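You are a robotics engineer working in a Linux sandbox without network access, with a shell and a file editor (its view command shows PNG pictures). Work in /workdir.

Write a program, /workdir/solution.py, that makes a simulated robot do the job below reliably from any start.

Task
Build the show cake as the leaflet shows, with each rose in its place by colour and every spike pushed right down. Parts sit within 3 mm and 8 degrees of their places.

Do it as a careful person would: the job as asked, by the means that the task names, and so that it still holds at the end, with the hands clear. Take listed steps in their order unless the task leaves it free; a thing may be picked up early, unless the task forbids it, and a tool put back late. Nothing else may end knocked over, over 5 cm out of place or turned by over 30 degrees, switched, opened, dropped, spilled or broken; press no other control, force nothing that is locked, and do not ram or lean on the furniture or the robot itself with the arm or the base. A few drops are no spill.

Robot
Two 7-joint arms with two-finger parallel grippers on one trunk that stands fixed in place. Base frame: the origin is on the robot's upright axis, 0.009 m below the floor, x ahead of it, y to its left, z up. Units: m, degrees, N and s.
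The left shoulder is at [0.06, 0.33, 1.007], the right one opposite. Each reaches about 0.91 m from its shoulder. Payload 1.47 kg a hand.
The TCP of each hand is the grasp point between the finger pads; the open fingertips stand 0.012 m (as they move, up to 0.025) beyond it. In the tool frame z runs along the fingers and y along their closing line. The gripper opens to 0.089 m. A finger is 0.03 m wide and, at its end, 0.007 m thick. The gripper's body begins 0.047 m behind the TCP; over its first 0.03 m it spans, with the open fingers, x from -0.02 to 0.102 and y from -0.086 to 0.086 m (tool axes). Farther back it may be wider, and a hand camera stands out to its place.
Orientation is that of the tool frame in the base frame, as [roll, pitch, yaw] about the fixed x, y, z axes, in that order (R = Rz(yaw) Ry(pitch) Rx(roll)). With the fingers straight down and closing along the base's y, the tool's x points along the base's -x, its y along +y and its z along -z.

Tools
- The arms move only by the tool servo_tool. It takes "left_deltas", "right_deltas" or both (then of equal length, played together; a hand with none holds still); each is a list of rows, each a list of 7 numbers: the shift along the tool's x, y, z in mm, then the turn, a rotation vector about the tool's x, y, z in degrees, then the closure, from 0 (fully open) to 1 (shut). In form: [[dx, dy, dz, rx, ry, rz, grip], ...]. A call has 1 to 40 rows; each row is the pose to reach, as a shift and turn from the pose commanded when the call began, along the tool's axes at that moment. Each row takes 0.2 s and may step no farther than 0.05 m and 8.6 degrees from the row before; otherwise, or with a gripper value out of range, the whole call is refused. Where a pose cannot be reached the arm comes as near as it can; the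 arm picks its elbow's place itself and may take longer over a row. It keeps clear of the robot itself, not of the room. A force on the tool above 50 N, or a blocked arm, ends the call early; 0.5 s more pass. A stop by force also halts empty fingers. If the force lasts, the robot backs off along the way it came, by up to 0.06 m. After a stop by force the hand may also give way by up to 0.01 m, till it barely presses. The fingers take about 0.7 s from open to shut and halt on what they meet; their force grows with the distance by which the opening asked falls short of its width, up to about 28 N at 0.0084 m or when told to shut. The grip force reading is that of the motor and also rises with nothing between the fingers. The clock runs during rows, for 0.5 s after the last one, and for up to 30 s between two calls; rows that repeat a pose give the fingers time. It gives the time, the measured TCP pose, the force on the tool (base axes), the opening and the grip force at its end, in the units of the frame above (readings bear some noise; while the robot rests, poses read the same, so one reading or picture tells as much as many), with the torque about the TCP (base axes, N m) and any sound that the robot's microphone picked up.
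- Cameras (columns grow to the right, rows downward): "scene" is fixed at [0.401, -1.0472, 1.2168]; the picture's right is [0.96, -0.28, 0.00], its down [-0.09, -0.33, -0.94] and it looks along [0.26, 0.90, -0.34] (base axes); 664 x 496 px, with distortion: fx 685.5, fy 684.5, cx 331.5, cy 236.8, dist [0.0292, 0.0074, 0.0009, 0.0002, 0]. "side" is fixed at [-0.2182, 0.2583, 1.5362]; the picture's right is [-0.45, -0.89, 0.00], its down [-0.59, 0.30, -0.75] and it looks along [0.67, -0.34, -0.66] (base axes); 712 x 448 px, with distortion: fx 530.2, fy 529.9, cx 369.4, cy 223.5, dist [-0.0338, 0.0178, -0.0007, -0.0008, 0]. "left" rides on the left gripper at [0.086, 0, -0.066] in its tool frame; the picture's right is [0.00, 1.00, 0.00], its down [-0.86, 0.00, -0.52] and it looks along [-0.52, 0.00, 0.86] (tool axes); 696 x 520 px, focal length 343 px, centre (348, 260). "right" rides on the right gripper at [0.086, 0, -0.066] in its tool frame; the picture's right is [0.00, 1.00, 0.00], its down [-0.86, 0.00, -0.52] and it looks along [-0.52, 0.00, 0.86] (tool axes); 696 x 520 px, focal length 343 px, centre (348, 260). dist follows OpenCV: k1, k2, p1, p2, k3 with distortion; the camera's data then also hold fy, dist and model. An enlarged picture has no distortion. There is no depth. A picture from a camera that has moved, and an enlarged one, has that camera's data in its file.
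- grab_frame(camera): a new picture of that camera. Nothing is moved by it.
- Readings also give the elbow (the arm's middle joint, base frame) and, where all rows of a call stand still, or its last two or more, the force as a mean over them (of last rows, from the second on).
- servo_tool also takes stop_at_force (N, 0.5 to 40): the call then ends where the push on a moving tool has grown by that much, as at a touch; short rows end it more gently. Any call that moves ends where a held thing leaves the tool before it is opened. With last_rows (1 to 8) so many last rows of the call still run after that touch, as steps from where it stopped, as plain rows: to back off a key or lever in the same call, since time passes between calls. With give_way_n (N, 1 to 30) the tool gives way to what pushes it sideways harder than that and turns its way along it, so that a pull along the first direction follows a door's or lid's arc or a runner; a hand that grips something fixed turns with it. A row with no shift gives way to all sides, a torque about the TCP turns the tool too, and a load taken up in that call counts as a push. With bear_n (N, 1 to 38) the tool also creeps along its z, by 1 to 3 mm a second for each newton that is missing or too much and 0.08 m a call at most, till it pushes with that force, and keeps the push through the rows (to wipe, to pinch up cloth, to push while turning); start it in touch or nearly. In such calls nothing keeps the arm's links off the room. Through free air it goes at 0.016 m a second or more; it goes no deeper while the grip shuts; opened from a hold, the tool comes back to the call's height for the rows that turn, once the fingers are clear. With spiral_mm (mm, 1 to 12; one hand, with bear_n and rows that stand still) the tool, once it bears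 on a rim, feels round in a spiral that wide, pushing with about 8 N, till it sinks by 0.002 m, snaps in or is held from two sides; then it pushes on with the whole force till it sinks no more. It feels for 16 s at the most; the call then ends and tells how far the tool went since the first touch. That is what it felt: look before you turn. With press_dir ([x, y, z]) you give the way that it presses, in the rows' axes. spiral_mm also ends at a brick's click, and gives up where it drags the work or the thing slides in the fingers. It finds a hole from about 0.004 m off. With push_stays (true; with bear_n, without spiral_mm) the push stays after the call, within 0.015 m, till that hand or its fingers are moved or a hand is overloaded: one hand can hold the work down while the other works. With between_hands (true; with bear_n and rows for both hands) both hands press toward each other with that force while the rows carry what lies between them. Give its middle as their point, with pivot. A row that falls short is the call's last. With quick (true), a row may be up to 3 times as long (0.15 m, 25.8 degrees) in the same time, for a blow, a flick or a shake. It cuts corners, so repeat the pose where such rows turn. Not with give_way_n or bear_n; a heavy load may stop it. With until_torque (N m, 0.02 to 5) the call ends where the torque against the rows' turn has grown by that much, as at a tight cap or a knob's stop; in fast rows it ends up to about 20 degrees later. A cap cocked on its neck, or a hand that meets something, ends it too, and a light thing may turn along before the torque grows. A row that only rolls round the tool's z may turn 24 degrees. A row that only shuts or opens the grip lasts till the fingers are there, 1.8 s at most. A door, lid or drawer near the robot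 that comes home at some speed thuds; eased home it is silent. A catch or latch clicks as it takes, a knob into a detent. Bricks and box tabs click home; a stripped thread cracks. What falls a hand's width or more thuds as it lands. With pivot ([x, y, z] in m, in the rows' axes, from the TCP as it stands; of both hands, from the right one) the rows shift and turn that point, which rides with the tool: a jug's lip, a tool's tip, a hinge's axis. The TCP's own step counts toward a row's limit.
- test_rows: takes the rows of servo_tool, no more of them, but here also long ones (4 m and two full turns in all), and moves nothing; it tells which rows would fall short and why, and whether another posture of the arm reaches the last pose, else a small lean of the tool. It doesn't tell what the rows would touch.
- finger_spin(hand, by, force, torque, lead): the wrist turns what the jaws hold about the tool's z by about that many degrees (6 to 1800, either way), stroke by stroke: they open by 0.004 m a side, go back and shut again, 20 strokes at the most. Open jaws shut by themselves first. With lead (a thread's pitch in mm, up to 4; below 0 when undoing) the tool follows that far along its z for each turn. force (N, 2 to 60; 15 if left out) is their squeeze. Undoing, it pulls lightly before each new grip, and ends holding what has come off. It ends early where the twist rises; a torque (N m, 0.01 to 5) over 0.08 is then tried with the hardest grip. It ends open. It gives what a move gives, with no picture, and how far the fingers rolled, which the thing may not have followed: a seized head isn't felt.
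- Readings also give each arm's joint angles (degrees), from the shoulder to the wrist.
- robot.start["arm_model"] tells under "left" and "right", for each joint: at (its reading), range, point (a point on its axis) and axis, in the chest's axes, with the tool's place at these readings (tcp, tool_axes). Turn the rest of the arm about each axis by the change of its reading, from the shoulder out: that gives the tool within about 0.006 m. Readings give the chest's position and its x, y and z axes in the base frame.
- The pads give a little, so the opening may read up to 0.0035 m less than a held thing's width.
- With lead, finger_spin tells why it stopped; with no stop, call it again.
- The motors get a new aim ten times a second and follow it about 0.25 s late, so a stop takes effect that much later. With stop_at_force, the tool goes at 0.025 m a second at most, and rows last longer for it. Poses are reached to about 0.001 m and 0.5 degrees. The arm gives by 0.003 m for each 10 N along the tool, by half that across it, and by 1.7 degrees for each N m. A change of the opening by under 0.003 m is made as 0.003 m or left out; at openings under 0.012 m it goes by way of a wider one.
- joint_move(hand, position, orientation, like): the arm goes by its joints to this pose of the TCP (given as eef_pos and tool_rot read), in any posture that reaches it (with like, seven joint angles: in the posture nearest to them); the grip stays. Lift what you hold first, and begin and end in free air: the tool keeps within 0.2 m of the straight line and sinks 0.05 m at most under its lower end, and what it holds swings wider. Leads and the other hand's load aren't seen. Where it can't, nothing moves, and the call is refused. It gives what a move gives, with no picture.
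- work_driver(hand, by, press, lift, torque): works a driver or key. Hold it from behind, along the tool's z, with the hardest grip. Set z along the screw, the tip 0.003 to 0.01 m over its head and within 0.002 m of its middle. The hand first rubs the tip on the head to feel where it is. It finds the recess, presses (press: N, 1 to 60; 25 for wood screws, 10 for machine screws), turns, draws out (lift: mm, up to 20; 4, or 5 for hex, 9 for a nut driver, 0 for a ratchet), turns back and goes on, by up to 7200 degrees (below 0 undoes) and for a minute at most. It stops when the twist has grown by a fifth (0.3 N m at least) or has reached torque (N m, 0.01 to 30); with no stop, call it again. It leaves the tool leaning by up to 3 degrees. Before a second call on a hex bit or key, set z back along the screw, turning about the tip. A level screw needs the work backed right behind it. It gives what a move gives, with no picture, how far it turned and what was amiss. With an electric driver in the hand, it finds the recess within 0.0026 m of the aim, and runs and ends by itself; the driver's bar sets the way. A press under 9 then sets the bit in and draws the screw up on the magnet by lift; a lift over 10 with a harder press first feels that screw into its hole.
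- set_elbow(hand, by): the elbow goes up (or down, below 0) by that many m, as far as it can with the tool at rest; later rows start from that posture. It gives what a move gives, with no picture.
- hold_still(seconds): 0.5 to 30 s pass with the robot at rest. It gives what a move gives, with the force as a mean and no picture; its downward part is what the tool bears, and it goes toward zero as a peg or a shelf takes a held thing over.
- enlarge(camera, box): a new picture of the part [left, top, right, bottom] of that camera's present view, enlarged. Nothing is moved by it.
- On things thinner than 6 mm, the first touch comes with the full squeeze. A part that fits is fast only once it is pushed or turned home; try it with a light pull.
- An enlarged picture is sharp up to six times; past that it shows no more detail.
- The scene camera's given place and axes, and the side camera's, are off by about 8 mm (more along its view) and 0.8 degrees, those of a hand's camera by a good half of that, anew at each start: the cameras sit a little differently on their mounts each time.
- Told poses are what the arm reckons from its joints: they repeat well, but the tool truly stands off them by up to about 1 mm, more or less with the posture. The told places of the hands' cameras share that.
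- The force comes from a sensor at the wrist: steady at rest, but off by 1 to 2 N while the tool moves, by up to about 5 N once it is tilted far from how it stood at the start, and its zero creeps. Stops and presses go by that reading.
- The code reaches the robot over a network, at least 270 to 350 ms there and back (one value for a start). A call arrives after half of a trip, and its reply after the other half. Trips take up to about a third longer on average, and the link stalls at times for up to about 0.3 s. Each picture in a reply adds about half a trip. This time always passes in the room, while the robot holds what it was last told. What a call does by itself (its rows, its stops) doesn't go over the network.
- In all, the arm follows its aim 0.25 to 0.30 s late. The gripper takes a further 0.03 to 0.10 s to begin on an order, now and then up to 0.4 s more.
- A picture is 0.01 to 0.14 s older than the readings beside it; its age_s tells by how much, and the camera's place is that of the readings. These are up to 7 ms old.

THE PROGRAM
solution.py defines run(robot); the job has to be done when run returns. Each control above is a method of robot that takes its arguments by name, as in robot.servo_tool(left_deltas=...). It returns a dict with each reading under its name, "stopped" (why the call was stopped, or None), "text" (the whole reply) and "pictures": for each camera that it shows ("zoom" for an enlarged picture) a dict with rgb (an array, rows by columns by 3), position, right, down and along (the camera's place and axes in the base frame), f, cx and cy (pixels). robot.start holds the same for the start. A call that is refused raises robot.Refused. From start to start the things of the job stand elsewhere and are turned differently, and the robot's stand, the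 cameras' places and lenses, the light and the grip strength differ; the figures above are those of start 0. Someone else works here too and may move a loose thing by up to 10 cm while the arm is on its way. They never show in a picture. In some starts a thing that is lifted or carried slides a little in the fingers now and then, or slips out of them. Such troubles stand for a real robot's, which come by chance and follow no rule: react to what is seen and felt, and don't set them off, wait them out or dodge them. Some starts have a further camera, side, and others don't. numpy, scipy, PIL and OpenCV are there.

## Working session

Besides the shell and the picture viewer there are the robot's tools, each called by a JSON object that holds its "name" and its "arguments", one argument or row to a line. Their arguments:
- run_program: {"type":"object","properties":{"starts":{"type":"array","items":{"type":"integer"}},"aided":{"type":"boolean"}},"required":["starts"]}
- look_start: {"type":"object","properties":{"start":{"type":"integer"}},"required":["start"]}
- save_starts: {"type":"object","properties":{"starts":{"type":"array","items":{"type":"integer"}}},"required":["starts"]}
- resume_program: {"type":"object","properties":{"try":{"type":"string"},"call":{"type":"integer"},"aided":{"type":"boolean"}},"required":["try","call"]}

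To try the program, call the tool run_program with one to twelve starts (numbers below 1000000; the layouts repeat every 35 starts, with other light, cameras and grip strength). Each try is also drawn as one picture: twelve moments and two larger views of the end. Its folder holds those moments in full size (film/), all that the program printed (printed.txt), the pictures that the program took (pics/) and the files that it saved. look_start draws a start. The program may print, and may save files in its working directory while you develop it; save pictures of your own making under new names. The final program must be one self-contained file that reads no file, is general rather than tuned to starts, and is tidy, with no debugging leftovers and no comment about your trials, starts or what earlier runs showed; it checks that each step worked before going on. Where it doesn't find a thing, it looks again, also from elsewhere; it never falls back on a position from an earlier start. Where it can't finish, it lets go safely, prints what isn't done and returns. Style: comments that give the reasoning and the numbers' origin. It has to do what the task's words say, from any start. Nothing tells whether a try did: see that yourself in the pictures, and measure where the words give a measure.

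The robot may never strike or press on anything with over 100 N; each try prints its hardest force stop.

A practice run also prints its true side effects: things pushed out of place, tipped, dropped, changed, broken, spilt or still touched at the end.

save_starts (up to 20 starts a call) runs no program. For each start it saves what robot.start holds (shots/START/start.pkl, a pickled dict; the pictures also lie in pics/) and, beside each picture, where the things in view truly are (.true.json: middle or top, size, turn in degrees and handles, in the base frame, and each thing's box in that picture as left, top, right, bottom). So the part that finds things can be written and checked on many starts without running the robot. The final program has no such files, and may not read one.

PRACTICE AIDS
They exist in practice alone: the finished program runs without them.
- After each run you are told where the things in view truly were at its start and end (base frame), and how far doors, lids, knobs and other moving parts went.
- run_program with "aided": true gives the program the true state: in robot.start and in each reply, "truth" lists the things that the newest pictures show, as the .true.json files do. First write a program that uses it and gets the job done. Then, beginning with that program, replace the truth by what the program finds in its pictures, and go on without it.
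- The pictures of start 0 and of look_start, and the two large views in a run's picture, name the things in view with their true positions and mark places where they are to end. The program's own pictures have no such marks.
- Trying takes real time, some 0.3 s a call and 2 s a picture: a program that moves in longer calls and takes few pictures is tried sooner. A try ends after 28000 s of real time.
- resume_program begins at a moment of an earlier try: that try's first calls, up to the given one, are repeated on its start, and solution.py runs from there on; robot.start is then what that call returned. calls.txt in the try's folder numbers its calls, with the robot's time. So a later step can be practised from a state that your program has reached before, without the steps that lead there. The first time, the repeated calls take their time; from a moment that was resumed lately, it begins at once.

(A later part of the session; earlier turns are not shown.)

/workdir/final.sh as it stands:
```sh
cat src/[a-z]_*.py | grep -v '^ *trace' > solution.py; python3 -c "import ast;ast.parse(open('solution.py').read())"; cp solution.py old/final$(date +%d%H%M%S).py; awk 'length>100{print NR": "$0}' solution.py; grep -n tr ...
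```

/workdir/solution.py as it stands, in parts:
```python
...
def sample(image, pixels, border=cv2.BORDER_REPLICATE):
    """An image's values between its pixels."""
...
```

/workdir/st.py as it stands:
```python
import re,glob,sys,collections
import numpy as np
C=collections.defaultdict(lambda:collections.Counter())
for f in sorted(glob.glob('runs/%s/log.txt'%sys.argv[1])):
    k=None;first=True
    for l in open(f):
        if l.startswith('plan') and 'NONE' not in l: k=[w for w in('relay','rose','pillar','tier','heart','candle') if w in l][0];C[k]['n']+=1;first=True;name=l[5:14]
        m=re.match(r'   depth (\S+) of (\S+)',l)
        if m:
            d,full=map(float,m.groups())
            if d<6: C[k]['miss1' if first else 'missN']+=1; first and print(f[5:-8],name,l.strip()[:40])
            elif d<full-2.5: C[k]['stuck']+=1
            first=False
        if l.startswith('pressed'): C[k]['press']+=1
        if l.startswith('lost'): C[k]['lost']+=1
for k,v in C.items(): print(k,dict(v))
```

```bash
cd /workdir && python3 st.py '042*' | cut -c1-220 | head -40; grep -h -A1 "^plan relay" <(cat runs/042*/log.txt | grep -E "^(plan|inspect)" | grep -v NONE) | grep -v '^--' | cut -c1-130
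```

```text
042_start25 candle 4  depth 2.23 of 15.73 [-0.4 0.1] 4 [-0.4 0
042_start56 rose 1 (p depth 3.95 of 17.10 [-0.6 0.4] 4 [-0.9 0
042_start57 candle 1  depth 5.99 of 6.49 [-0.4 -0.2] 4 [0.0 0.
042_start61 candle 1  depth 4.19 of 16.70 [-0.1 -0.3] 4 [-0.1 
042_start62 rose 4 (r depth 3.24 of 13.09 [-1.0 0.3] 4 [-4.4 -
042_start64 rose 4 (r depth 4.84 of 17.52 [0.5 0.9] 4 [-1.2 0.
042_start64 candle 2  depth 3.21 of 17.68 [0.5 0.4] 4 [0.6 0.4
rose {'n': 52, 'lost': 7, 'miss1': 3}
relay {'n': 9}
pillar {'n': 40, 'lost': 1}
tier {'n': 10, 'lost': 14}
heart {'n': 10, 'lost': 1}
candle {'n': 40, 'press': 2, 'lost': 5, 'stuck': 28, 'miss1': 4}
plan relay anyhow left [0.429 -0.124 0.747] tilt177 cost 4.10 beta-108 lean73 open 16.19
inspect @226 red rose l:0.85/144 l:0.83/142 [-3.6 3.1 -1.1] 89.79 89.80
plan relay anyhow right [0.616 -0.408 0.742] tilt176 cost 4.23 beta-108 lean68 open 15.75
inspect @207 yellow rose r:0.75/129 r:0.81/111 [0.0 0.4 0.7] 60.64 57.23
plan relay anyhow right [0.579 -0.411 0.733] tilt60 cost 1.82 beta180 lean31 open 30.95
inspect @270 yellow rose l:0.88/125 l:0.88/127 [1.4 -3.1 -3.1] 74.82 61.77
plan relay anyhow left [0.429 -0.125 0.748] tilt179 cost 3.85 beta-108 lean72 open 16.20
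inspect @224 red rose l:0.80/145 l:0.84/142 [1.4 2.3 -1.2] 90.20 89.40
plan relay anyhow right [0.616 -0.408 0.742] tilt177 cost 4.02 beta-108 lean70 open 15.73
inspect @194 yellow rose r:0.77/122 r:0.87/119 [-0.8 -0.4 0.6] 54.08 53.52
plan relay anyhow right [0.579 -0.412 0.734] tilt55 cost 1.74 beta180 lean36 open 30.87
inspect @252 yellow rose l:0.93/115 l:0.86/123 [1.6 -5.1 -3.4] 61.54 61.95
plan relay right [0.497 -0.547 0.759] tilt137 cost 2.15 beta-72 lean65 open 40.40
inspect @231 red rose l:0.85/128 l:0.83/136 [0.8 0.9 -1.5] 61.00 62.32
plan relay right [0.807 -0.206 0.741] tilt60 cost 3.30 beta72 lean29 open 42.75
inspect @204 red rose l:0.80/150 l:0.84/134 [0.7 -1.0 -2.2] 61.36 61.53
plan relay left [0.461 -0.216 0.751] tilt179 cost 5.16 beta-120 lean59 open 42.75
inspect @261 red rose l:0.81/147 l:0.73/153 [1.8 6.0 -3.4] 89.86 89.53
```

```bash
cd /workdir && cat src/d_view.py src/f_holes.py
```

```text
# ---------------------------------------------------------------- pictures

class View:
    """A picture of a hand camera. It follows later corrections of that camera."""

    def __init__(self, picture, arm, lens):
        self.arm, self.lens = arm, lens
        self.rgb, self.f = np.asarray(picture['rgb']), float(picture['f'])
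        self.extent = np.array(self.rgb.shape[1::-1])
        self.centre = np.array([picture['cx'], picture['cy']]) - 0.5  # to array indices
        self.told = camera_pose(picture)
        self.shift = np.zeros(3)
        self.hands = [arm.hand(), arm.other.hand()]

    @property
    def pose(self):
        return shifted(self.told @ self.arm.mount_error, self.shift)

    @property
    def eye(self):
        return self.pose[:3, 3]

    def project(self, points):
        pose = self.pose
        p = (np.asarray(points) - pose[:3, 3]) @ pose[:3, :3]
        return self.f * p[..., :2] / np.maximum(p[..., 2:], MM) + self.centre

    def rays(self, pixels):
        xy = (np.asarray(pixels, float) - self.centre) / self.f
        return unit(xy @ self.pose[:3, :2].T + self.pose[:3, 2])

    def at_height(self, pixels, z):
        rays = self.rays(pixels)
        return self.eye + rays * (z - self.eye[2]) / np.minimum(rays[..., 2:], -1e-3)

    def pixels_per_metre(self, point):
        pose = self.pose
        return self.f / max((point - pose[:3, 3]) @ pose[:3, 2], 0.03)

    def shows(self, points, border=3):
        uv = self.project(points)
        return np.all((uv > border) & (uv < self.extent - 1 - border), -1)

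    def mask(self, things):
        """Which pixels the things cover."""
        mask = np.zeros(self.rgb.shape[:2], np.uint8)
        for thing in things:
            for piece in thing.shape.pieces:
                corners = thing.at(piece.corners)
                corners = corners[(corners - self.eye) @ self.pose[:3, 2] > 5 * MM]
                if len(corners):
                    cv2.fillConvexPoly(mask, cv2.convexHull(np.int32(self.project(corners))), 1)
        return cv2.dilate(mask, np.ones((7, 7), np.uint8)) > 0


def camera_pose(picture):
    axes = np.array([picture['right'], picture['down'], picture['along']]).T
    return frame(picture['position'], Rotation.from_matrix(axes).as_matrix())


def sample(image, pixels, border=cv2.BORDER_REPLICATE):
    """An image's values between its pixels."""
    uv = np.asarray(pixels, np.float32).reshape(-1, 2)
    rows = np.resize(uv, (len(uv) // 512 + 1, 512, 2))  # OpenCV takes no very long rows
    image, channels = np.asarray(image, np.float32), image.shape[2:]
    values = cv2.remap(image, rows, None, cv2.INTER_LINEAR, borderMode=border)
    return values.reshape(-1, *channels)[:len(uv)].reshape(np.shape(pixels)[:-1] + channels)


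# How much a pixel is of each colour: the least of some measures of its shares of red,
# green and blue and of its brightness, all taken against the icing's to undo the
# camera's cast. Each measure is about 0 for the backgrounds and 2 for the colour itself.
COLOURS = {
    'rosy': lambda r, g, b, bright: [(0.482 - g - 0.4 * np.minimum(r, 0.55)) / 0.021,
                                     (r - 0.38) / 0.04, 0 * r + 2.5],
    'gold': lambda r, g, b, bright: [np.log(0.28 / b) / 0.15, (g - 0.27) / 0.015],
    'copper': lambda r, g, b, bright: [np.log(g / b) / 0.13 - 1, np.log(r / g) / 0.07 + 0.5,
                                       (g - 0.28) / 0.004],
    'orange': lambda r, g, b, bright: [(r - 0.47) / 0.04, (0.37 - g) / 0.03, (g - 0.22) / 0.03],
    'green': lambda r, g, b, bright: [(g - 0.35) / 0.04, (g - r + 0.09) / 0.07],
    'icing': lambda r, g, b, bright: [(b - r + 0.1) / 0.04, 0 * r + 2],
    'white': lambda r, g, b, bright: [(0.065 - np.hypot(r - 0.375, b - 0.285)) / 0.022,
                                      (bright - 0.2) / 0.12],
    'rim': lambda r, g, b, bright: [-np.log(2 * b * bright + 0.02) / 0.3, 0 * r + 6],
    'dark': lambda r, g, b, bright: [np.log(0.22 / (g * bright)) / 0.18, (r - g - 0.03) / 0.01],
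}


def shares(rgb, view):
    """The shares of red, green and blue, and the brightness. The 2 tames dark grain."""
    even = (np.asarray(rgb, np.float32) + 2) / view.arm.icing[view.lens]
    return *np.moveaxis(even / even.sum(-1, keepdims=True), -1, 0), even.mean(-1)


@functools.lru_cache(32)
def sharp_shade(view, colour):
    rgb = cv2.GaussianBlur(view.rgb.astype(np.float32), (0, 0), 0.7)
    measures = COLOURS[colour](*shares(rgb, view))
    return np.maximum(np.min(measures, 0), 0).astype(np.float32)


@functools.lru_cache(96)
def shade(view, colour, half_octaves):
    """The picture in one of those colours, blurred by that many half octaves over a pixel."""
    sharp, blur = sharp_shade(view, colour), 2 ** (half_octaves / 2)
    if blur < 5:
        return cv2.GaussianBlur(sharp, (0, 0), blur)
    for _ in range(3):  # three box filters are as good as a Gaussian one, and quicker
        sharp = cv2.blur(sharp, (2 * int(blur) + 1,) * 2)
    return sharp


def hidden(points, eye, things, margin=MM):
    covered = np.zeros(len(points), bool)
    for thing in things:
        for _, lines, exits in thing.crossed(points, eye, margin):
            covered[lines] |= (exits > 2.5 * MM + 2 * margin) & (exits < norm(eye - points[lines]))
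    return covered


def piece_outline(view, corners, scale):
    """Points at even steps round a convex piece, their outward normals, and the step in mm."""
    uv = view.project(corners)
    loop = cv2.convexHull(uv.astype(np.float32), returnPoints=False)[:, 0]
    loop = np.r_[loop, loop[0]]
    sides = np.diff(uv[loop], axis=0)
    way = np.r_[0, np.cumsum(norm(sides) + 1e-9)] / scale / MM
    count = int(np.clip(way[-1] / 2, 16, 40))
    stops = np.interp((np.arange(count) + 0.5) * way[-1] / count, way, np.arange(len(way)))
    i, t = stops.astype(int), stops[:, None] % 1
    return (corners[loop[i]] * (1 - t) + corners[loop[i + 1]] * t, unit(sides[i, ::-1] * [1, -1]),
            np.full(count, min(way[-1] / count, 4)))


class Outline:
    """Those stretches of some things' outlines that a picture should show."""

    def __init__(self, view, things, others, roughest=1.0):
        self.view, self.scale = view, view.pixels_per_metre(things[0].middle)
        pieces = [(thing, piece) for thing in things for piece in thing.shape.pieces
                  if piece.colour and piece.rough <= roughest]
        loops = [piece_outline(view, thing.at(piece.corners), self.scale)
                 for thing, piece in pieces]
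        points, normals, lengths = map(np.concatenate, zip(*loops))
        counts = [len(loop[0]) for loop in loops]
        colours = np.repeat([piece.colour for _, piece in pieces], counts)
        roughs = np.repeat([piece.rough for _, piece in pieces], counts)
        outward = normals @ view.pose[:3, :2].T
        beside, within = points + 0.8 * MM * outward, points - 2 * roughs[:, None] * outward
        seen = view.shows(points) & ~hidden(points, view.eye, [*others, *view.hands])
        for thing in things:
            # No edge shows against a piece of the same colour, nor behind any piece.
            for piece, lines, exits in thing.crossed(beside, view.eye):
                seen[lines] &= exits < np.where(colours[lines] == str(piece.colour), -9, 2.5 * MM)
            # Nor does one whose own colour is covered right next to it, as by a rose's calyx.
            for piece, lines, exits in thing.crossed(within, view.eye) if roughs.any() else ():
                seen[lines] &= (exits < 5 * MM) | (colours[lines] == str(piece.colour))
        self.points, self.length = points[seen], lengths[seen].sum()
        self.groups = []
        for colour, rough in sorted(set(zip(colours[seen], roughs[seen]))):
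            own = seen & (colours == colour) & (roughs == rough)
            self.groups.append((colour, rough, points[own], normals[own], lengths[own]))

    def support(self, moves, blur):
        """For each rigid move, along how many mm of the outline the picture has the right edge."""
        total = np.zeros(len(moves))
        to_camera = np.float32(inverse(self.view.pose) @ moves)[:, :3].transpose(1, 0, 2).copy()
        for colour, rough, points, normals, lengths in self.groups:
            reach = max(max(blur, rough) * self.scale, 1.4)
            image = shade(self.view, colour, round(2 * np.log2(0.7 * reach)))
            x, y, z = to_camera @ np.float32(np.r_[points.T, np.ones((1, len(points)))])
            u, v = x / z * self.view.f, y / z * self.view.f
            sides = np.float32([(self.view.centre + k * normals).T for k in (-reach, reach)])
            inside, outside = (cv2.remap(image, u + du, v + dv, cv2.INTER_LINEAR,
                                         borderMode=cv2.BORDER_REPLICATE) for du, dv in sides)
            total += np.tanh(inside - outside) @ np.float32(lengths)
        return total


STILL = np.eye(4)[None]


def agreement(things, views, others, blur=MM, roughest=1.0):
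    """Which share of the things' visible outlines the pictures bear out, and of how many mm."""
    outlines = [Outline(view, things, others, roughest) for view in views]
    length = sum(outline.length for outline in outlines)
    return sum(outline.support(STILL, blur)[0] for outline in outlines) / (length + 3), length


def worth(thing, views, others):
    """To choose among fits. Where the pictures leave it open, a part is taken to stand."""
    share, length = agreement([thing], views, others)
    if thing.tilt < 19:
        share += 0.03
    elif clearance(others, thing.pose[None, :3, 3], 0) < -3 * MM:  # no hole takes it that slanted
        share -= 0.25
    return (share - 0.3) * length


def best_move(things, views, others, about, doubt, blur, roughest=1.0):
    """The rigid move that lays the things' outlines on the pictures' edges.

    doubt tells how far they may be off: three shifts and three turns (degrees) in the
    frame about. Random tries gather round their best, in ever sharper pictures.
    """
    doubt, back = np.r_[doubt[:3], np.radians(doubt[3:])] + 1e-9, inverse(about)
    finest = max(1.4 / max(view.pixels_per_metre(about[:3, 3]) for view in views), 0.3 * MM)
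    dice, x = np.random.default_rng(0), np.zeros(6)
    for blur in np.geomspace(max(blur, finest), finest, 2 + int(np.log2(max(blur / finest, 1)))):
        move = about @ twist(x) @ back
        moved = [thing.posed(move @ thing.pose) for thing in things]
        outlines = [Outline(view, moved, others, roughest) for view in views]
        points = apply(back, np.concatenate([outline.points for outline in outlines]))
        if len(points) < 5:
            break
        squares = np.mean(points ** 2, 0)
        levers = np.r_[1, 1, 1, np.sqrt(squares.sum() - squares)]
        spread = np.diag(np.minimum(1.3 * blur / levers, doubt))
        for _ in range(5):
            tries = x + dice.normal(size=(160, len(spread))) @ spread
            moves = about @ twist(tries) @ back @ inverse(move)
            scores = sum(o.support(moves, blur) for o in outlines) - 0.5 * norm(tries / doubt) ** 2
            best = tries[np.argsort(-scores)[:20]]
            x, spread = best.mean(0), (best - x) / np.sqrt(len(best))
    return about @ twist(x) @ back


def refined(thing, views, others, blur, shift=10 * MM, lean=8):
    """The thing at the nearby pose that fits the pictures best."""
    kind, loose = thing.shape, bool(thing.shape.rests)
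    doubt = [shift, shift, shift * loose, lean * loose, lean * loose, 15 * bool(kind.period)]
    about = thing.pose @ frame(thing.size * kind.core.middle * UP)
    return thing.posed(best_move([thing], views, others, about, doubt, blur) @ thing.pose)


def spun(thing, views, others):
    """A small tier at its true yaw. Only its holes show that, too small to draw a fit from afar."""
    if thing.shape is not SMALL_TIER:
        return thing
    return max(map(thing.posed, thing.pose @ turn('z', np.arange(-44, 45, 4))),
               key=lambda tier: agreement([tier], views, others, 2 * MM, roughest=0)[0])


def spots(kind, colour, views, known, low, high):
    """Places in a box where several pictures show a spot of that colour, likeliest first."""
    pitch = 1.3 * kind.blur
    cells = grid(*[np.arange(a, b + 1e-6, k * pitch) for a, b, k in zip(low, high, (1, 1, 2))])
    votes = np.zeros((len(cells), 2))
    for view in views:
        scale = view.f / max(view.eye[2] - low[2], 0.1)
        image = shade(view, colour, round(2 * np.log2(0.4 * kind.blur * scale)))
        free = ~view.mask([*known, *view.hands])
        if colour in ('gold', 'copper'):
            # A strip of yellowish table must not pass: the spot has to outdo all that is round it.
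            steps = np.int32(ring(0.65 * kind.spot * scale, range(0, 360, 45))[:, :2])
            ground = np.sort([np.roll(image, step, (0, 1)) for step in steps], 0)[-2]
        else:
            width = int(1.2 * kind.spot * scale) | 1
            ground = cv2.morphologyEx(image, cv2.MORPH_OPEN, np.ones((width, width)))
        image = np.tanh(np.maximum(image - ground, 0))
        image = cv2.GaussianBlur(image, (0, 0), kind.spot * scale / 7)
        votes += sample(np.dstack([image * free, free]), view.project(cells), cv2.BORDER_CONSTANT)
    votes = votes[:, 0] / (votes[:, 1] + 1)  # a single picture can give a half at the most
    cells, votes = cells[votes > 0.3], votes[votes > 0.3]
    while len(cells):
        best = cells[np.argmax(votes)]
        yield best
        apart = norm((cells - best) * [1, 1, 0.4]) > max(0.6 * kind.spot, 0.02)
        cells, votes = cells[apart], votes[apart]


def scanned(thing, moves, views, others, blur):
    """How well the best of the moves makes the thing fit, and the thing so moved."""
    outlines = [Outline(view, [thing], others) for view in views]
    scores = sum(outline.support(moves, blur) - 0.3 * outline.length for outline in outlines)
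    return scores.max(), thing.posed(moves[np.argmax(scores)] @ thing.pose)


def best_first(pairs):
    return [thing for _, thing in sorted(pairs, key=lambda pair: -pair[0])]


def searched(kind, size, place, views, others, table, tilts):
    """The thing of that kind that fits best with its core near place, tilted by one of tilts."""
    others = [thing for thing in others if thing(place[None])[0] < 0.15]

    def trials(tilt, place, reach, blur):
        step = max(np.degrees(2 * blur / kind.radius), 12)
        shifts = grid(*[np.arange(-n, n + 1) for n in (reach - 1e-6) // blur + 1]) * blur
        count = int(360 * np.sin(np.radians(tilt)) / step) + 1
        lies_flat = tilt in kind.rests[1:] or not kind.period
        spins = [0] if lies_flat else np.arange(0, kind.period, 45 if tilt else step)
        for azimuth, spin in itertools.product(np.arange(count) * 360 / count, spins):
            pose = frame(place) @ turn('z', azimuth) @ turn('x', tilt) @ turn('z', spin)
            thing = Thing(kind, pose @ frame(-size * kind.core.middle * UP), size)
            if not kind.rests:
                thing.pose[2, 3] = table
            moves = frame(size * shifts @ pose[:3, :3].T)
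            moves[:, 2, 3] = np.maximum(moves[:, 2, 3], table - thing.foot)
            if tilt:  # only an upright part can have its tip in a hole
                tips = (moves @ thing.pose)[:, None, :3, 3]
                moves[:, 2, 3] -= np.minimum(clearance(others, tips, 0), 0)
            yield scanned(thing, moves, views, others, blur)

    def fits(place, reach, blur):
        bests = [max(trials(tilt, place, reach, blur), key=lambda pair: pair[0]) for tilt in tilts]
        things = [refined(thing, views, others, blur) for thing in best_first(bests)[:5]]
        return [(worth(thing, views, others), thing) for thing in things]

    found = fits(place, kind.core.half * [1, 1, bool(kind.rests)], kind.blur)
    if kind in ROSES:  # once the bloom is pinned down, sharper pictures show the thin spike
        found += fits(best_first(found)[0].core, np.full(3, kind.blur), kind.blur / 2)
    return best_first(found)[0]


# ------------------------------------ calibration on the large tier's holes

def dark_spots(view, height, blueness):
    """Small dark spots, placed at that height, on icing with that much blue to its red."""
    rgb = cv2.GaussianBlur(view.rgb, (0, 0), 0.8)
    scale = view.f / max(view.eye[2] - height, 0.05)
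    size = int(22 * MM * scale) | 1  # about twice the widest rim
    ground = cv2.morphologyEx(rgb, cv2.MORPH_CLOSE, np.ones((size, size), np.uint8)).astype(float)
    pale = (ground[..., 2] > blueness * ground[..., 0]) & (ground[..., 2] > 80 * blueness)
    dark = (rgb[..., 2] < 0.78 * ground[..., 2]) & pale
    _, _, stats, middles = cv2.connectedComponentsWithStats(dark.astype(np.uint8))
    width, tall, area = stats[1:, 2:].T
    keep = ((area > (2.2 * MM * scale) ** 2) & (np.maximum(width, tall) < size)
            & (area > 0.45 * width * tall))
    largest = np.argsort(-area[keep])[:120]
    return view.at_height(middles[1:][keep][largest], height)


def match_pattern(marks, pattern, sizes, tolerance=3 * MM):
    """Lay a pattern of holes over marks: (how many it meets, middle, yaw, size)."""
    seen, model = marks[:, 0] + 1j * marks[:, 1], pattern[:, 0] + 1j * pattern[:, 1]
    best = (0, None, 0, 1)
    for a, b in itertools.combinations(model, 2):
        factors = (seen[None] - seen[:, None]) / (b - a)
        first, second = np.nonzero((abs(factors) > sizes[0]) & (abs(factors) < sizes[1]))
        if not len(first):
            continue
        factors = factors[first, second]
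        middles = seen[first] - factors * a
        misses = abs((middles[:, None] + factors[:, None] * model)[:, :, None] - seen).min(2)
        scores = np.clip(1 - (misses / tolerance) ** 4, 0, 1).sum(1)
        i = np.argmax(scores)
        if scores[i] > best[0]:
            best = (scores[i], np.array([middles[i].real, middles[i].imag, marks[0, 2]]),
                    np.degrees(np.angle(factors[i])), abs(factors[i]))
    return best


def rim_middle(view, place, radius, reach=5 * MM):
    """The pixel of the middle of a hole's gold rim near place, or None.

    The icing is redrawn as if seen from straight above, so that the rim is a circle.
    Gold and hole are both dark in blue light, so the rim's outer edge is the border.
    """
    pitch = radius / 30
    steps = np.arange(-(1.5 * radius + reach), 1.5 * radius + reach, pitch)
    cells = place + np.stack([*np.meshgrid(steps, steps), np.zeros((len(steps),) * 2)], -1)
    blue = cv2.GaussianBlur(sample(view.rgb[..., 2], view.project(cells)), (0, 0), 1.0)
    usable = view.shows(cells, 0)
    if usable.mean() < 0.3:
        return None
    dark = np.uint8((blue < 0.7 * np.percentile(blue[usable], 60)) | ~usable)
    for outline in cv2.findContours(dark, cv2.RETR_EXTERNAL, cv2.CHAIN_APPROX_NONE)[0]:
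        hull = cv2.convexHull(outline)
        moments = cv2.moments(hull)
        size = np.sqrt(moments['m00'] / np.pi)
        if not 0.75 < size / 30 < 1.3 or cv2.minEnclosingCircle(hull)[1] > 1.2 * size:
            continue
        middle = np.array([moments['m10'], moments['m01']]) / moments['m00'] * pitch + steps[0]
        if norm(middle) < reach:
            return view.project(place + np.r_[middle, 0])
    return None


def spot_large_tier(view, height):
    """The large tier, roughly, if the picture shows at least seven of its nine holes."""
    for blueness in (0.72, 0.56, 0.4):  # a warm cast turns the pale blue icing beige
        dark = dark_spots(view, height, blueness)
        count, middle, yaw, size = match_pattern(dark, np.r_[ROSE_HOLES, PILLAR_HOLES], (0.8, 1.2))
        if count > 6.5:
            return Thing(LARGE_TIER, level(np.r_[middle - size * LARGE_TOP * UP, yaw]), size)
    return None


def sight_holes(arm, tier):
    """Look at the large tier's holes from all round: (view, hole, pixel) for each one seen.

    Rolls tell the camera's place across the tool, leans its place along it, and
    near against far views tell the tier's size.
    """
    stations = [(0, 25, -140, 0.42), (70, 35, -110, 0.27), (0, 8, -70, 0.22), (-60, 35, -40, 0.28),
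                (0, 25, 0, 0.42), (0, 40, 0, 0.22), (70, 35, 50, 0.28), (0, 10, 90, 0.22),
                (-50, 33, 130, 0.3)]
    top = tier.at(LARGE_TOP * UP)
    home = heading(arm.chain.shoulder - top)
    sightings = []
    for azimuth, tilt, roll, distance in stations:
        poses, costs = [], []
        for nearer, extra in itertools.product(range(6), (0, -25, 25)):
            ray = unit(direction(home + azimuth, tilt) + 0.15 * nearer * direction(home))
            eye = along(top + ray * distance, ray) @ turn('z', home + 90 + roll + extra)
            poses.append(eye @ turn('x', 172) @ inverse(arm.camera))
            costs.append(0.7 * nearer + abs(extra) / 50)
        try:
            arm.travel_to_any(arm.choose(poses, np.array(costs)))
        except Setback:
            continue
        view = arm.close_up(top, 0.14)
        found = spot_large_tier(view, top[2])
        if not found:
            continue
        if not sightings:
            bare = found.at(ring(0.035, range(0, 360, 10), LARGE_TOP))
            for picture in (view, arm.picture()):
                arm.icing[picture.lens] = np.median(sample(picture.rgb, picture.project(bare)), 0)
        for rim in LARGE_RIMS:
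            pixel = rim_middle(view, found.at(rim.middle), found.size * rim.half[0])
            if pixel is not None:
                sightings.append((view, rim.middle, pixel))
    if len(sightings) < 35:
        raise Setback(f'the {arm.side} camera does not see the large tier well enough')
    return sightings


def calibrate(arms, sightings, tier):
    """Fit both cameras' mounts to the sightings; gives the large tier at its true pose and size."""
    # The mounts are off by some 4 mm (7 along the view) and 0.3 degrees about each axis.
    usual = np.r_[4 * MM, 4 * MM, 7 * MM, np.radians([0.3] * 3)]

    def misses_mm(x):
        errors = x[5:].reshape(-1, 6)
        for arm, error in zip(arms, errors):
            arm.mount_error = twist(error)
        places = apply(level(x), [x[4] * hole for _, hole, _ in sightings])
        misses = [(view.project(place) - pixel) / view.pixels_per_metre(place) / MM
                  for (view, _, pixel), place in zip(sightings, places)]
        return np.r_[np.ravel(misses), np.ravel(0.7 * errors / usual)]

    guess = np.r_[unlevel(tier.pose), tier.size, np.zeros(12)]
    x = least_squares(misses_mm, guess, x_scale='jac').x
    spread = np.percentile(np.abs(misses_mm(x)), 90)
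    trace('calibration', x[:3] / MM, x[3:5], spread, len(sightings), *(x[5:].reshape(-1, 6) / usual))
    if spread > 1.5:  # the arms themselves are true to about 1 mm
        for arm in arms:
            arm.mount_error = np.eye(4)
        raise Setback('the pictures of the large tier disagree')
    return Thing(LARGE_TIER, level(x), x[4])
```

```bash
cd /workdir && sh final.sh && python3 lint.py && cp solution.py old/final_2.py && md5sum solution.py && grep -n -i -E "open\(|pickle|STATE|debug|trial run|start [0-9]" solution.py; python3 -c "
import random;random.seed();r=random.sample(range(2000,1000000),17);print(r,[x%35 for x in r])"
```

```text
  2285  14095 111484 solution.py
unused def run
f2b68bf9261908b3365e972082804e38  solution.py
[540553, 832672, 531425, 677145, 649183, 809804, 855033, 375019, 124015, 894494, 576722, 254041, 455998, 113511, 693668, 490239, 327131] [13, 22, 20, 0, 3, 9, 18, 29, 10, 34, 27, 11, 18, 6, 3, 29, 21]
```

{"name": "run_program", "arguments": {
  "starts": [30,31,32,33,34,540553,832672,531425,677145,649183]
}}

```text
start 30: the program ran to its end; ended at 1527 s after 683 calls; force stops 0; side effects: none; picture: runs/043_start30/film.png
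truly, at the start (base frame, m): large cake tier middle [0.52, -0.187, 0.776], turned -97.0 degrees; cake pillar middle [0.634, 0.181, 0.787], turned -82.0 degrees; cake pillar middle [0.641, 0.132, 0.787], turned -82.0 degrees; cake pillar middle [0.648, 0.083, 0.787], turned -82.0 degrees; cake pillar middle [0.655, 0.034, 0.787], turned -82.0 degrees; pink rose middle [0.359, -0.43, 0.753], turned 38.0 degrees; red rose middle [0.36, -0.354, 0.753], turned -111.0 degrees; yellow rose middle [0.377, -0.532, 0.753], turned -96.0 degrees; red rose middle [0.491, -0.548, 0.766], turned 85.0 degrees; pink rose middle [0.681, -0.376, 0.747], turned 114.0 degrees; small cake tier middle [0.468, 0.111, 0.778], turned -17.0 degrees; cake candle middle [0.596, -0.494, 0.789], turned -125.0 degrees; cake candle middle [0.568, -0.535, 0.789], turned -125.0 degrees; cake candle middle [0.54, -0.576, 0.789], turned -125.0 degrees; cake candle middle [0.511, -0.617, 0.789], turned -125.0 degrees; heart topper middle [0.627, 0.231, 0.782], turned -82.0 degrees
truly, at the end (base frame, m): large cake tier middle [0.52, -0.186, 0.776], turned -97.0 degrees; cake pillar middle [0.48, -0.135, 0.841], turned -101.0 degrees; cake pillar middle [0.572, -0.146, 0.841], turned 119.0 degrees; cake pillar middle [0.469, -0.227, 0.841], turned 171.0 degrees; cake pillar middle [0.561, -0.238, 0.841], turned -67.0 degrees; pink rose middle [0.46, -0.268, 0.819], turned 48.0 degrees; red rose middle [0.427, -0.227, 0.819], turned -79.0 degrees; yellow rose middle [0.42, -0.175, 0.819], turned 8.0 degrees; red rose middle [0.439, -0.126, 0.819], turned -174.0 degrees; pink rose middle [0.48, -0.093, 0.819], turned 158.0 degrees; small cake tier middle [0.52, -0.186, 0.924], turned -96.0 degrees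; cake candle middle [0.524, -0.151, 0.967], turned 120.0 degrees; cake candle middle [0.515, -0.221, 0.967], turned -51.0 degrees; cake candle middle [0.555, -0.191, 0.967], turned 29.0 degrees; cake candle middle [0.485, -0.182, 0.967], turned 28.0 degrees; heart topper middle [0.52, -0.187, 0.986], turned 83.0 degrees
The cake is built.

start 31: the program ran to its end; ended at 1551 s after 665 calls; force stops 0; side effects: none; picture: runs/043_start31/film.png
truly, at the start (base frame, m): large cake tier middle [0.495, -0.096, 0.78], turned -94.0 degrees; cake pillar middle [0.542, 0.281, 0.792], turned -95.0 degrees; cake pillar middle [0.538, 0.228, 0.792], turned -95.0 degrees; cake pillar middle [0.534, 0.175, 0.792], turned -95.0 degrees; cake pillar middle [0.529, 0.122, 0.792], turned -95.0 degrees; pink rose middle [0.472, -0.434, 0.769], turned -126.0 degrees; red rose middle [0.332, -0.367, 0.756], turned 91.0 degrees; yellow rose middle [0.464, -0.592, 0.756], turned -137.0 degrees; red rose middle [0.413, -0.531, 0.756], turned -128.0 degrees; pink rose middle [0.573, -0.37, 0.769], turned -176.0 degrees; small cake tier middle [0.389, 0.231, 0.783], turned -16.0 degrees; cake candle middle [0.637, -0.329, 0.794], turned -96.0 degrees; cake candle middle [0.631, -0.382, 0.794], turned -96.0 degrees; cake candle middle [0.625, -0.434, 0.794], turned -96.0 degrees; cake candle middle [0.619, -0.487, 0.794], turned -96.0 degrees; heart topper middle [0.547, 0.334, 0.787], turned -95.0 degrees
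truly, at the end (base frame, m): large cake tier middle [0.495, -0.096, 0.78], turned -94.0 degrees; cake pillar middle [0.449, -0.043, 0.85], turned -169.0 degrees; cake pillar middle [0.442, -0.142, 0.85], turned -158.0 degrees; cake pillar middle [0.548, -0.05, 0.85], turned -129.0 degrees; cake pillar middle [0.541, -0.149, 0.85], turned -119.0 degrees; pink rose middle [0.434, -0.186, 0.827], turned -49.0 degrees; red rose middle [0.398, -0.143, 0.827], turned 100.0 degrees; yellow rose middle [0.387, -0.088, 0.827], turned -179.0 degrees; red rose middle [0.406, -0.035, 0.827], turned -112.0 degrees; pink rose middle [0.448, 0.002, 0.827], turned -129.0 degrees; small cake tier middle [0.496, -0.096, 0.939], turned -4.0 degrees; cake candle middle [0.499, -0.058, 0.985], turned 138.0 degrees; cake candle middle [0.534, -0.099, 0.985], turned 29.0 degrees; cake candle middle [0.494, -0.134, 0.985], turned -30.0 degrees; cake candle middle [0.458, -0.093, 0.985], turned 40.0 degrees; heart topper middle [0.496, -0.096, 1.006], turned -94.0 degrees
Setback: the small tier stands askew.
The cake is built.

start 32: the program ran to its end; ended at 1406 s after 627 calls; force stops 0; side effects: none; picture: runs/043_start32/film.png
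truly, at the start (base frame, m): large cake tier middle [0.505, -0.035, 0.773], turned -103.0 degrees; cake pillar middle [0.782, 0.283, 0.785], turned -129.0 degrees; cake pillar middle [0.751, 0.244, 0.785], turned -129.0 degrees; cake pillar middle [0.72, 0.206, 0.785], turned -129.0 degrees; cake pillar middle [0.689, 0.168, 0.785], turned -129.0 degrees; pink rose middle [0.313, -0.328, 0.745], turned 87.0 degrees; red rose middle [0.351, -0.221, 0.741], turned -171.0 degrees; yellow rose middle [0.345, -0.435, 0.741], turned -43.0 degrees; red rose middle [0.512, -0.361, 0.764], turned 116.0 degrees; pink rose middle [0.515, -0.302, 0.764], turned -174.0 degrees; small cake tier middle [0.501, 0.282, 0.776], turned 174.0 degrees; cake candle middle [0.573, -0.261, 0.786], turned -94.0 degrees; cake candle middle [0.57, -0.31, 0.786], turned -94.0 degrees; cake candle middle [0.567, -0.36, 0.786], turned -94.0 degrees; cake candle middle [0.564, -0.409, 0.786], turned -94.0 degrees; heart topper middle [0.813, 0.321, 0.78], turned -129.0 degrees
truly, at the end (base frame, m): large cake tier middle [0.505, -0.035, 0.773], turned -103.0 degrees; cake pillar middle [0.45, -0.069, 0.838], turned -141.0 degrees; cake pillar middle [0.47, 0.02, 0.838], turned -131.0 degrees; cake pillar middle [0.54, -0.09, 0.838], turned -132.0 degrees; cake pillar middle [0.56, 0.0, 0.838], turned -152.0 degrees; pink rose middle [0.437, -0.109, 0.817], turned -89.0 degrees; red rose middle [0.409, -0.065, 0.817], turned 162.0 degrees; yellow rose middle [0.407, -0.012, 0.817], turned 92.0 degrees; red rose middle [0.431, 0.033, 0.817], turned -148.0 degrees; pink rose middle [0.475, 0.062, 0.817], turned -108.0 degrees; small cake tier middle [0.504, -0.035, 0.921], turned 167.0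 degrees; cake candle middle [0.496, -0.069, 0.964], turned 154.0 degrees; cake candle middle [0.539, -0.042, 0.964], turned -37.0 degrees; cake candle middle [0.512, -0.001, 0.964], turned -27.0 degrees; cake candle middle [0.47, -0.027, 0.964], turned -5.0 degrees; heart topper middle [0.504, -0.035, 0.983], turned 77.0 degrees
The cake is built.

start 33: the program ran to its end; ended at 1412 s after 631 calls; force stops 0; side effects: none; picture: runs/043_start33/film.png
truly, at the start (base frame, m): large cake tier middle [0.62, -0.079, 0.781], turned 17.0 degrees; cake pillar middle [0.663, 0.287, 0.792], turned -50.0 degrees; cake pillar middle [0.694, 0.25, 0.792], turned -50.0 degrees; cake pillar middle [0.724, 0.213, 0.792], turned -50.0 degrees; cake pillar middle [0.755, 0.176, 0.792], turned -50.0 degrees; pink rose middle [0.581, -0.371, 0.771], turned -92.0 degrees; red rose middle [0.482, -0.384, 0.759], turned -129.0 degrees; yellow rose middle [0.558, -0.538, 0.759], turned -97.0 degrees; red rose middle [0.651, -0.515, 0.759], turned 30.0 degrees; pink rose middle [0.636, -0.345, 0.771], turned -172.0 degrees; small cake tier middle [0.483, 0.178, 0.783], turned 166.0 degrees; cake candle middle [0.691, -0.303, 0.793], turned -92.0 degrees; cake candle middle [0.689, -0.351, 0.793], turned -92.0 degrees; cake candle middle [0.687, -0.399, 0.793], turned -92.0 degrees; cake candle middle [0.685, -0.447, 0.793], turned -92.0 degrees; heart topper middle [0.632, 0.324, 0.787], turned -50.0 degrees
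truly, at the end (base frame, m): large cake tier middle [0.62, -0.079, 0.781], turned 17.0 degrees; cake pillar middle [0.565, -0.049, 0.844], turned -73.0 degrees; cake pillar middle [0.677, -0.109, 0.844], turned -73.0 degrees; cake pillar middle [0.591, -0.135, 0.844], turned -83.0 degrees; cake pillar middle [0.651, -0.023, 0.844], turned -84.0 degrees; pink rose middle [0.554, -0.151, 0.823], turned -65.0 degrees; red rose middle [0.599, -0.174, 0.823], turned -75.0 degrees; yellow rose middle [0.649, -0.173, 0.823], turned -56.0 degrees; red rose middle [0.692, -0.145, 0.823], turned 92.0 degrees; pink rose middle [0.716, -0.101, 0.823], turned -154.0 degrees; small cake tier middle [0.622, -0.079, 0.924], turned 107.0 degrees; cake candle middle [0.611, -0.047, 0.967], turned -5.0 degrees; cake candle middle [0.632, -0.112, 0.966], turned -35.0 degrees; cake candle middle [0.589, -0.09, 0.966], turned 75.0 degrees; cake candle middle [0.654, -0.07, 0.966], turned -63.0 degrees; heart topper middle [0.622, -0.079, 0.985], turned -163.0 degrees
The cake is built.

start 34: the program ran to its end; ended at 1567 s after 696 calls; force stops 0; side effects: none; picture: runs/043_start34/film.png
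truly, at the start (base frame, m): large cake tier middle [0.539, -0.036, 0.782], turned -79.0 degrees; cake pillar middle [0.565, 0.352, 0.794], turned -89.0 degrees; cake pillar middle [0.566, 0.299, 0.794], turned -89.0 degrees; cake pillar middle [0.567, 0.246, 0.794], turned -89.0 degrees; cake pillar middle [0.567, 0.193, 0.794], turned -89.0 degrees; pink rose middle [0.46, -0.359, 0.758], turned 56.0 degrees; red rose middle [0.468, -0.299, 0.758], turned -124.0 degrees; yellow rose middle [0.508, -0.519, 0.751], turned 50.0 degrees; red rose middle [0.69, -0.353, 0.771], turned 128.0 degrees; pink rose middle [0.681, -0.29, 0.771], turned -162.0 degrees; small cake tier middle [0.392, 0.266, 0.785], turned 172.0 degrees; cake candle middle [0.733, -0.234, 0.796], turned -82.0 degrees; cake candle middle [0.74, -0.286, 0.796], turned -82.0 degrees; cake candle middle [0.748, -0.339, 0.796], turned -82.0 degrees; cake candle middle [0.756, -0.391, 0.796], turned -82.0 degrees; heart topper middle [0.564, 0.405, 0.789], turned -89.0 degrees
truly, at the end (base frame, m): large cake tier middle [0.539, -0.036, 0.782], turned -79.0 degrees; cake pillar middle [0.481, 0.004, 0.851], turned -167.0 degrees; cake pillar middle [0.5, -0.093, 0.851], turned -98.0 degrees; cake pillar middle [0.578, 0.022, 0.851], turned -138.0 degrees; cake pillar middle [0.597, -0.075, 0.851], turned -167.0 degrees; pink rose middle [0.504, -0.138, 0.828], turned 77.0 degrees; red rose middle [0.457, -0.107, 0.828], turned -84.0 degrees; yellow rose middle [0.433, -0.057, 0.828], turned -149.0 degrees; red rose middle [0.437, 0.0, 0.828], turned -150.0 degrees; pink rose middle [0.468, 0.046, 0.828], turned -150.0 degrees; small cake tier middle [0.54, -0.035, 0.94], turned 101.0 degrees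; cake candle middle [0.547, -0.073, 0.986], turned -21.0 degrees; cake candle middle [0.577, -0.027, 0.986], turned -59.0 degrees; cake candle middle [0.533, 0.002, 0.986], turned -159.0 degrees; cake candle middle [0.503, -0.042, 0.986], turned -51.0 degrees; heart topper middle [0.54, -0.035, 1.007], turned -78.0 degrees
The cake is built.

start 540553: the program ran to its end; ended at 1591 s after 675 calls; force stops 0; side effects: none; picture: runs/043_start540553/film.png
truly, at the start (base frame, m): large cake tier middle [0.498, -0.061, 0.769], turned -98.0 degrees; cake pillar middle [0.6, 0.322, 0.781], turned -83.0 degrees; cake pillar middle [0.607, 0.269, 0.781], turned -83.0 degrees; cake pillar middle [0.614, 0.217, 0.781], turned -83.0 degrees; cake pillar middle [0.62, 0.164, 0.781], turned -83.0 degrees; pink rose middle [0.432, -0.336, 0.758], turned -121.0 degrees; red rose middle [0.529, -0.259, 0.758], turned 100.0 degrees; yellow rose middle [0.399, -0.39, 0.758], turned 19.0 degrees; red rose middle [0.466, -0.394, 0.758], turned 89.0 degrees; pink rose middle [0.572, -0.427, 0.744], turned -146.0 degrees; small cake tier middle [0.409, 0.244, 0.771], turned -75.0 degrees; cake candle middle [0.575, -0.33, 0.783], turned -121.0 degrees; cake candle middle [0.547, -0.375, 0.783], turned -121.0 degrees; cake candle middle [0.52, -0.42, 0.783], turned -121.0 degrees; cake candle middle [0.492, -0.466, 0.783], turned -121.0 degrees; heart topper middle [0.593, 0.375, 0.776], turned -83.0 degrees
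truly, at the end (base frame, m): large cake tier middle [0.498, -0.061, 0.769], turned -98.0 degrees; cake pillar middle [0.442, -0.103, 0.838], turned -80.0 degrees; cake pillar middle [0.456, -0.005, 0.838], turned -109.0 degrees; cake pillar middle [0.54, -0.117, 0.838], turned -110.0 degrees; cake pillar middle [0.554, -0.018, 0.838], turned -91.0 degrees; pink rose middle [0.457, 0.04, 0.815], turned -118.0 degrees; red rose middle [0.412, 0.006, 0.815], turned 94.0 degrees; yellow rose middle [0.391, -0.045, 0.815], turned 21.0 degrees; red rose middle [0.397, -0.101, 0.815], turned 113.0 degrees; pink rose middle [0.431, -0.146, 0.815], turned -142.0 degrees; small cake tier middle [0.498, -0.06, 0.927], turned -98.0 degrees; cake candle middle [0.46, -0.055, 0.974], turned -39.0 degrees; cake candle middle [0.493, -0.098, 0.975], turned 123.0 degrees; cake candle middle [0.503, -0.023, 0.974], turned -58.0 degrees; cake candle middle [0.535, -0.065, 0.974], turned -17.0 degrees; heart topper middle [0.498, -0.061, 0.994], turned -97.0 degrees
The cake is built.

start 832672: the program ran to its end; ended at 1461 s after 651 calls; force stops 0; side effects: none; picture: runs/043_start832672/film.png
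truly, at the start (base frame, m): large cake tier middle [0.516, 0.001, 0.774], turned -75.0 degrees; cake pillar middle [0.519, 0.342, 0.785], turned -81.0 degrees; cake pillar middle [0.526, 0.296, 0.785], turned -81.0 degrees; cake pillar middle [0.533, 0.25, 0.785], turned -81.0 degrees; cake pillar middle [0.541, 0.204, 0.785], turned -81.0 degrees; pink rose middle [0.379, -0.32, 0.744], turned 80.0 degrees; red rose middle [0.386, -0.256, 0.744], turned 55.0 degrees; yellow rose middle [0.465, -0.429, 0.744], turned 2.0 degrees; red rose middle [0.58, -0.313, 0.765], turned 134.0 degrees; pink rose middle [0.566, -0.259, 0.765], turned -156.0 degrees; small cake tier middle [0.385, 0.267, 0.777], turned 82.0 degrees; cake candle middle [0.606, -0.205, 0.786], turned -76.0 degrees; cake candle middle [0.618, -0.251, 0.786], turned -76.0 degrees; cake candle middle [0.629, -0.296, 0.786], turned -76.0 degrees; cake candle middle [0.641, -0.341, 0.786], turned -76.0 degrees; heart topper middle [0.512, 0.388, 0.78], turned -81.0 degrees
truly, at the end (base frame, m): large cake tier middle [0.516, 0.002, 0.774], turned -75.0 degrees; cake pillar middle [0.462, 0.033, 0.835], turned -85.0 degrees; cake pillar middle [0.485, -0.051, 0.835], turned -147.0 degrees; cake pillar middle [0.547, 0.055, 0.835], turned -102.0 degrees; cake pillar middle [0.569, -0.029, 0.835], turned -107.0 degrees; pink rose middle [0.449, 0.07, 0.815], turned 50.0 degrees; red rose middle [0.424, 0.027, 0.815], turned 140.0 degrees; yellow rose middle [0.423, -0.023, 0.815], turned 40.0 degrees; red rose middle [0.448, -0.065, 0.815], turned 161.0 degrees; pink rose middle [0.491, -0.09, 0.815], turned -133.0 degrees; small cake tier middle [0.516, 0.002, 0.914], turned 15.0 degrees;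 cake candle middle [0.548, 0.011, 0.955], turned -50.0 degrees; cake candle middle [0.507, 0.034, 0.955], turned -10.0 degrees; cake candle middle [0.525, -0.03, 0.955], turned 69.0 degrees; cake candle middle [0.484, -0.007, 0.955], turned 69.0 degrees; heart topper middle [0.516, 0.002, 0.973], turned -75.0 degrees
The cake is built.

start 531425: the program ran to its end; ended at 1683 s after 699 calls; force stops 0; side effects: none; picture: runs/043_start531425/film.png
truly, at the start (base frame, m): large cake tier middle [0.46, 0.056, 0.772], turned -84.0 degrees; cake pillar middle [0.662, 0.383, 0.784], turned -92.0 degrees; cake pillar middle [0.66, 0.331, 0.784], turned -92.0 degrees; cake pillar middle [0.658, 0.28, 0.784], turned -92.0 degrees; cake pillar middle [0.656, 0.228, 0.784], turned -92.0 degrees; pink rose middle [0.415, -0.27, 0.762], turned -89.0 degrees; red rose middle [0.429, -0.125, 0.748], turned -143.0 degrees; yellow rose middle [0.417, -0.332, 0.762], turned 51.0 degrees; red rose middle [0.613, -0.312, 0.738], turned -179.0 degrees; pink rose middle [0.598, -0.187, 0.738], turned 11.0 degrees; small cake tier middle [0.435, 0.437, 0.775], turned -103.0 degrees; cake candle middle [0.529, -0.189, 0.786], turned -89.0 degrees; cake candle middle [0.53, -0.241, 0.786], turned -89.0 degrees; cake candle middle [0.532, -0.293, 0.786], turned -89.0 degrees; cake candle middle [0.533, -0.345, 0.786], turned -89.0 degrees; heart topper middle [0.664, 0.435, 0.779], turned -92.0 degrees
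truly, at the end (base frame, m): large cake tier middle [0.46, 0.056, 0.772], turned -84.0 degrees; cake pillar middle [0.417, 0.003, 0.84], turned -176.0 degrees; cake pillar middle [0.407, 0.099, 0.84], turned -156.0 degrees; cake pillar middle [0.503, 0.109, 0.84], turned -137.0 degrees; cake pillar middle [0.514, 0.012, 0.84], turned -137.0 degrees; pink rose middle [0.399, 0.142, 0.818], turned -93.0 degrees; red rose middle [0.375, -0.006, 0.818], turned 1.0 degrees; yellow rose middle [0.355, 0.046, 0.818], turned 125.0 degrees; red rose middle [0.364, 0.099, 0.818], turned -109.0 degrees; pink rose middle [0.417, -0.04, 0.818], turned 84.0 degrees; small cake tier middle [0.46, 0.056, 0.927], turned -174.0 degrees; cake candle middle [0.497, 0.06, 0.972], turned 17.0 degrees; cake candle middle [0.456, 0.092, 0.972], turned 81.0 degrees; cake candle middle [0.465, 0.02, 0.973], turned -100.0 degrees; cake candle middle [0.424, 0.052, 0.972], turned -62.0 degrees; heart topper middle [0.46, 0.056, 0.992], turned -85.0 degrees
The cake is built.

start 677145: the program ran to its end; ended at 1412 s after 670 calls; force stops 0; side effects: none; picture: runs/043_start677145/film.png
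truly, at the start (base frame, m): large cake tier middle [0.553, 0.007, 0.783], turned -75.0 degrees; cake pillar middle [0.596, 0.357, 0.794], turned -48.0 degrees; cake pillar middle [0.63, 0.319, 0.794], turned -48.0 degrees; cake pillar middle [0.663, 0.282, 0.794], turned -48.0 degrees; cake pillar middle [0.697, 0.244, 0.794], turned -48.0 degrees; pink rose middle [0.588, -0.33, 0.773], turned -73.0 degrees; red rose middle [0.476, -0.255, 0.759], turned 54.0 degrees; yellow rose middle [0.561, -0.404, 0.759], turned 25.0 degrees; red rose middle [0.697, -0.424, 0.759], turned -135.0 degrees; pink rose middle [0.633, -0.284, 0.773], turned -153.0 degrees; small cake tier middle [0.414, 0.264, 0.785], turned -137.0 degrees; cake candle middle [0.674, -0.224, 0.796], turned -73.0 degrees; cake candle middle [0.689, -0.272, 0.796], turned -73.0 degrees; cake candle middle [0.704, -0.321, 0.796], turned -73.0 degrees; cake candle middle [0.718, -0.369, 0.796], turned -73.0 degrees; heart topper middle [0.563, 0.395, 0.789], turned -48.0 degrees
truly, at the end (base frame, m): large cake tier middle [0.554, 0.006, 0.783], turned -75.0 degrees; cake pillar middle [0.497, 0.039, 0.849], turned -70.0 degrees; cake pillar middle [0.612, -0.027, 0.849], turned -52.0 degrees; cake pillar middle [0.588, 0.064, 0.849], turned -84.0 degrees; cake pillar middle [0.521, -0.051, 0.849], turned -104.0 degrees; pink rose middle [0.528, -0.094, 0.827], turned -26.0 degrees; red rose middle [0.482, -0.067, 0.827], turned 100.0 degrees; yellow rose middle [0.455, -0.021, 0.827], turned 111.0 degrees; red rose middle [0.455, 0.032, 0.827], turned -113.0 degrees; pink rose middle [0.481, 0.079, 0.827], turned -149.0 degrees; small cake tier middle [0.555, 0.006, 0.934], turned -165.0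 degrees; cake candle middle [0.59, 0.016, 0.978], turned 1.0 degrees; cake candle middle [0.564, -0.029, 0.978], turned -119.0 degrees; cake candle middle [0.546, 0.041, 0.978], turned -118.0 degrees; cake candle middle [0.521, -0.003, 0.977], turned -8.0 degrees; heart topper middle [0.555, 0.006, 0.997], turned -75.0 degrees
The cake is built.

start 649183: the program ran to its end; ended at 1461 s after 667 calls; force stops 0; side effects: none; picture: runs/043_start649183/film.png
truly, at the start (base frame, m): large cake tier middle [0.559, -0.109, 0.782], turned -100.0 degrees; cake pillar middle [0.68, 0.288, 0.794], turned -94.0 degrees; cake pillar middle [0.676, 0.235, 0.794], turned -94.0 degrees; cake pillar middle [0.672, 0.182, 0.794], turned -94.0 degrees; cake pillar middle [0.669, 0.129, 0.794], turned -94.0 degrees; pink rose middle [0.374, -0.381, 0.758], turned -75.0 degrees; red rose middle [0.399, -0.365, 0.751], turned -81.0 degrees; yellow rose middle [0.484, -0.557, 0.758], turned 101.0 degrees; red rose middle [0.539, -0.465, 0.771], turned 109.0 degrees; pink rose middle [0.55, -0.402, 0.771], turned 179.0 degrees; small cake tier middle [0.5, 0.19, 0.785], turned 42.0 degrees; cake candle middle [0.618, -0.367, 0.796], turned -101.0 degrees; cake candle middle [0.608, -0.419, 0.796], turned -101.0 degrees; cake candle middle [0.598, -0.471, 0.796], turned -101.0 degrees; cake candle middle [0.588, -0.523, 0.796], turned -101.0 degrees; heart topper middle [0.683, 0.34, 0.789], turned -94.0 degrees
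truly, at the end (base frame, m): large cake tier middle [0.559, -0.109, 0.782], turned -100.0 degrees; cake pillar middle [0.519, -0.051, 0.852], turned -164.0 degrees; cake pillar middle [0.502, -0.149, 0.852], turned -164.0 degrees; cake pillar middle [0.617, -0.069, 0.852], turned -44.0 degrees; cake pillar middle [0.599, -0.167, 0.852], turned -114.0 degrees; pink rose middle [0.49, -0.192, 0.829], turned -75.0 degrees; red rose middle [0.477, -0.039, 0.829], turned 143.0 degrees; yellow rose middle [0.453, -0.09, 0.829], turned 111.0 degrees; red rose middle [0.458, -0.146, 0.829], turned -174.0 degrees; pink rose middle [0.523, -0.007, 0.829], turned -101.0 degrees; small cake tier middle [0.559, -0.11, 0.941], turned -10.0 degrees; cake candle middle [0.566, -0.073, 0.987], turned -59.0 degrees; cake candle middle [0.553, -0.147, 0.987], turned 151.0 degrees; cake candle middle [0.596, -0.117, 0.987], turned -100.0 degrees; cake candle middle [0.521, -0.103, 0.987], turned -91.0 degrees; heart topper middle [0.559, -0.11, 1.008], turned -99.0 degrees
The cake is built.
```

```bash
cd /workdir && ls runs/043_start31 runs/043_start31/film; cat runs/043_start31/printed.txt; head -5 runs/043_start31/calls.txt; ls runs/043_start31/pics | tail -5
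```

```text
runs/043_start31:
calls.txt
film
film.png
pics
printed.txt
solution.py

runs/043_start31/film:
00_0s.png
01_41s.png
02_88s.png
03_150s.png
04_241s.png
05_344s.png
06_534s.png
07_744s.png
08_924s.png
09_1083s.png
10_1343s.png
11_1551s.png
Setback: the small tier stands askew.
The cake is built.
1 1.9 s joint_move
2 3.9 s joint_move
3 4.3 s grab_frame
4 11.0 s joint_move
5 11.3 s enlarge
717_zoom.png
719_zoom.json
719_zoom.png
723_zoom.json
723_zoom.png
```

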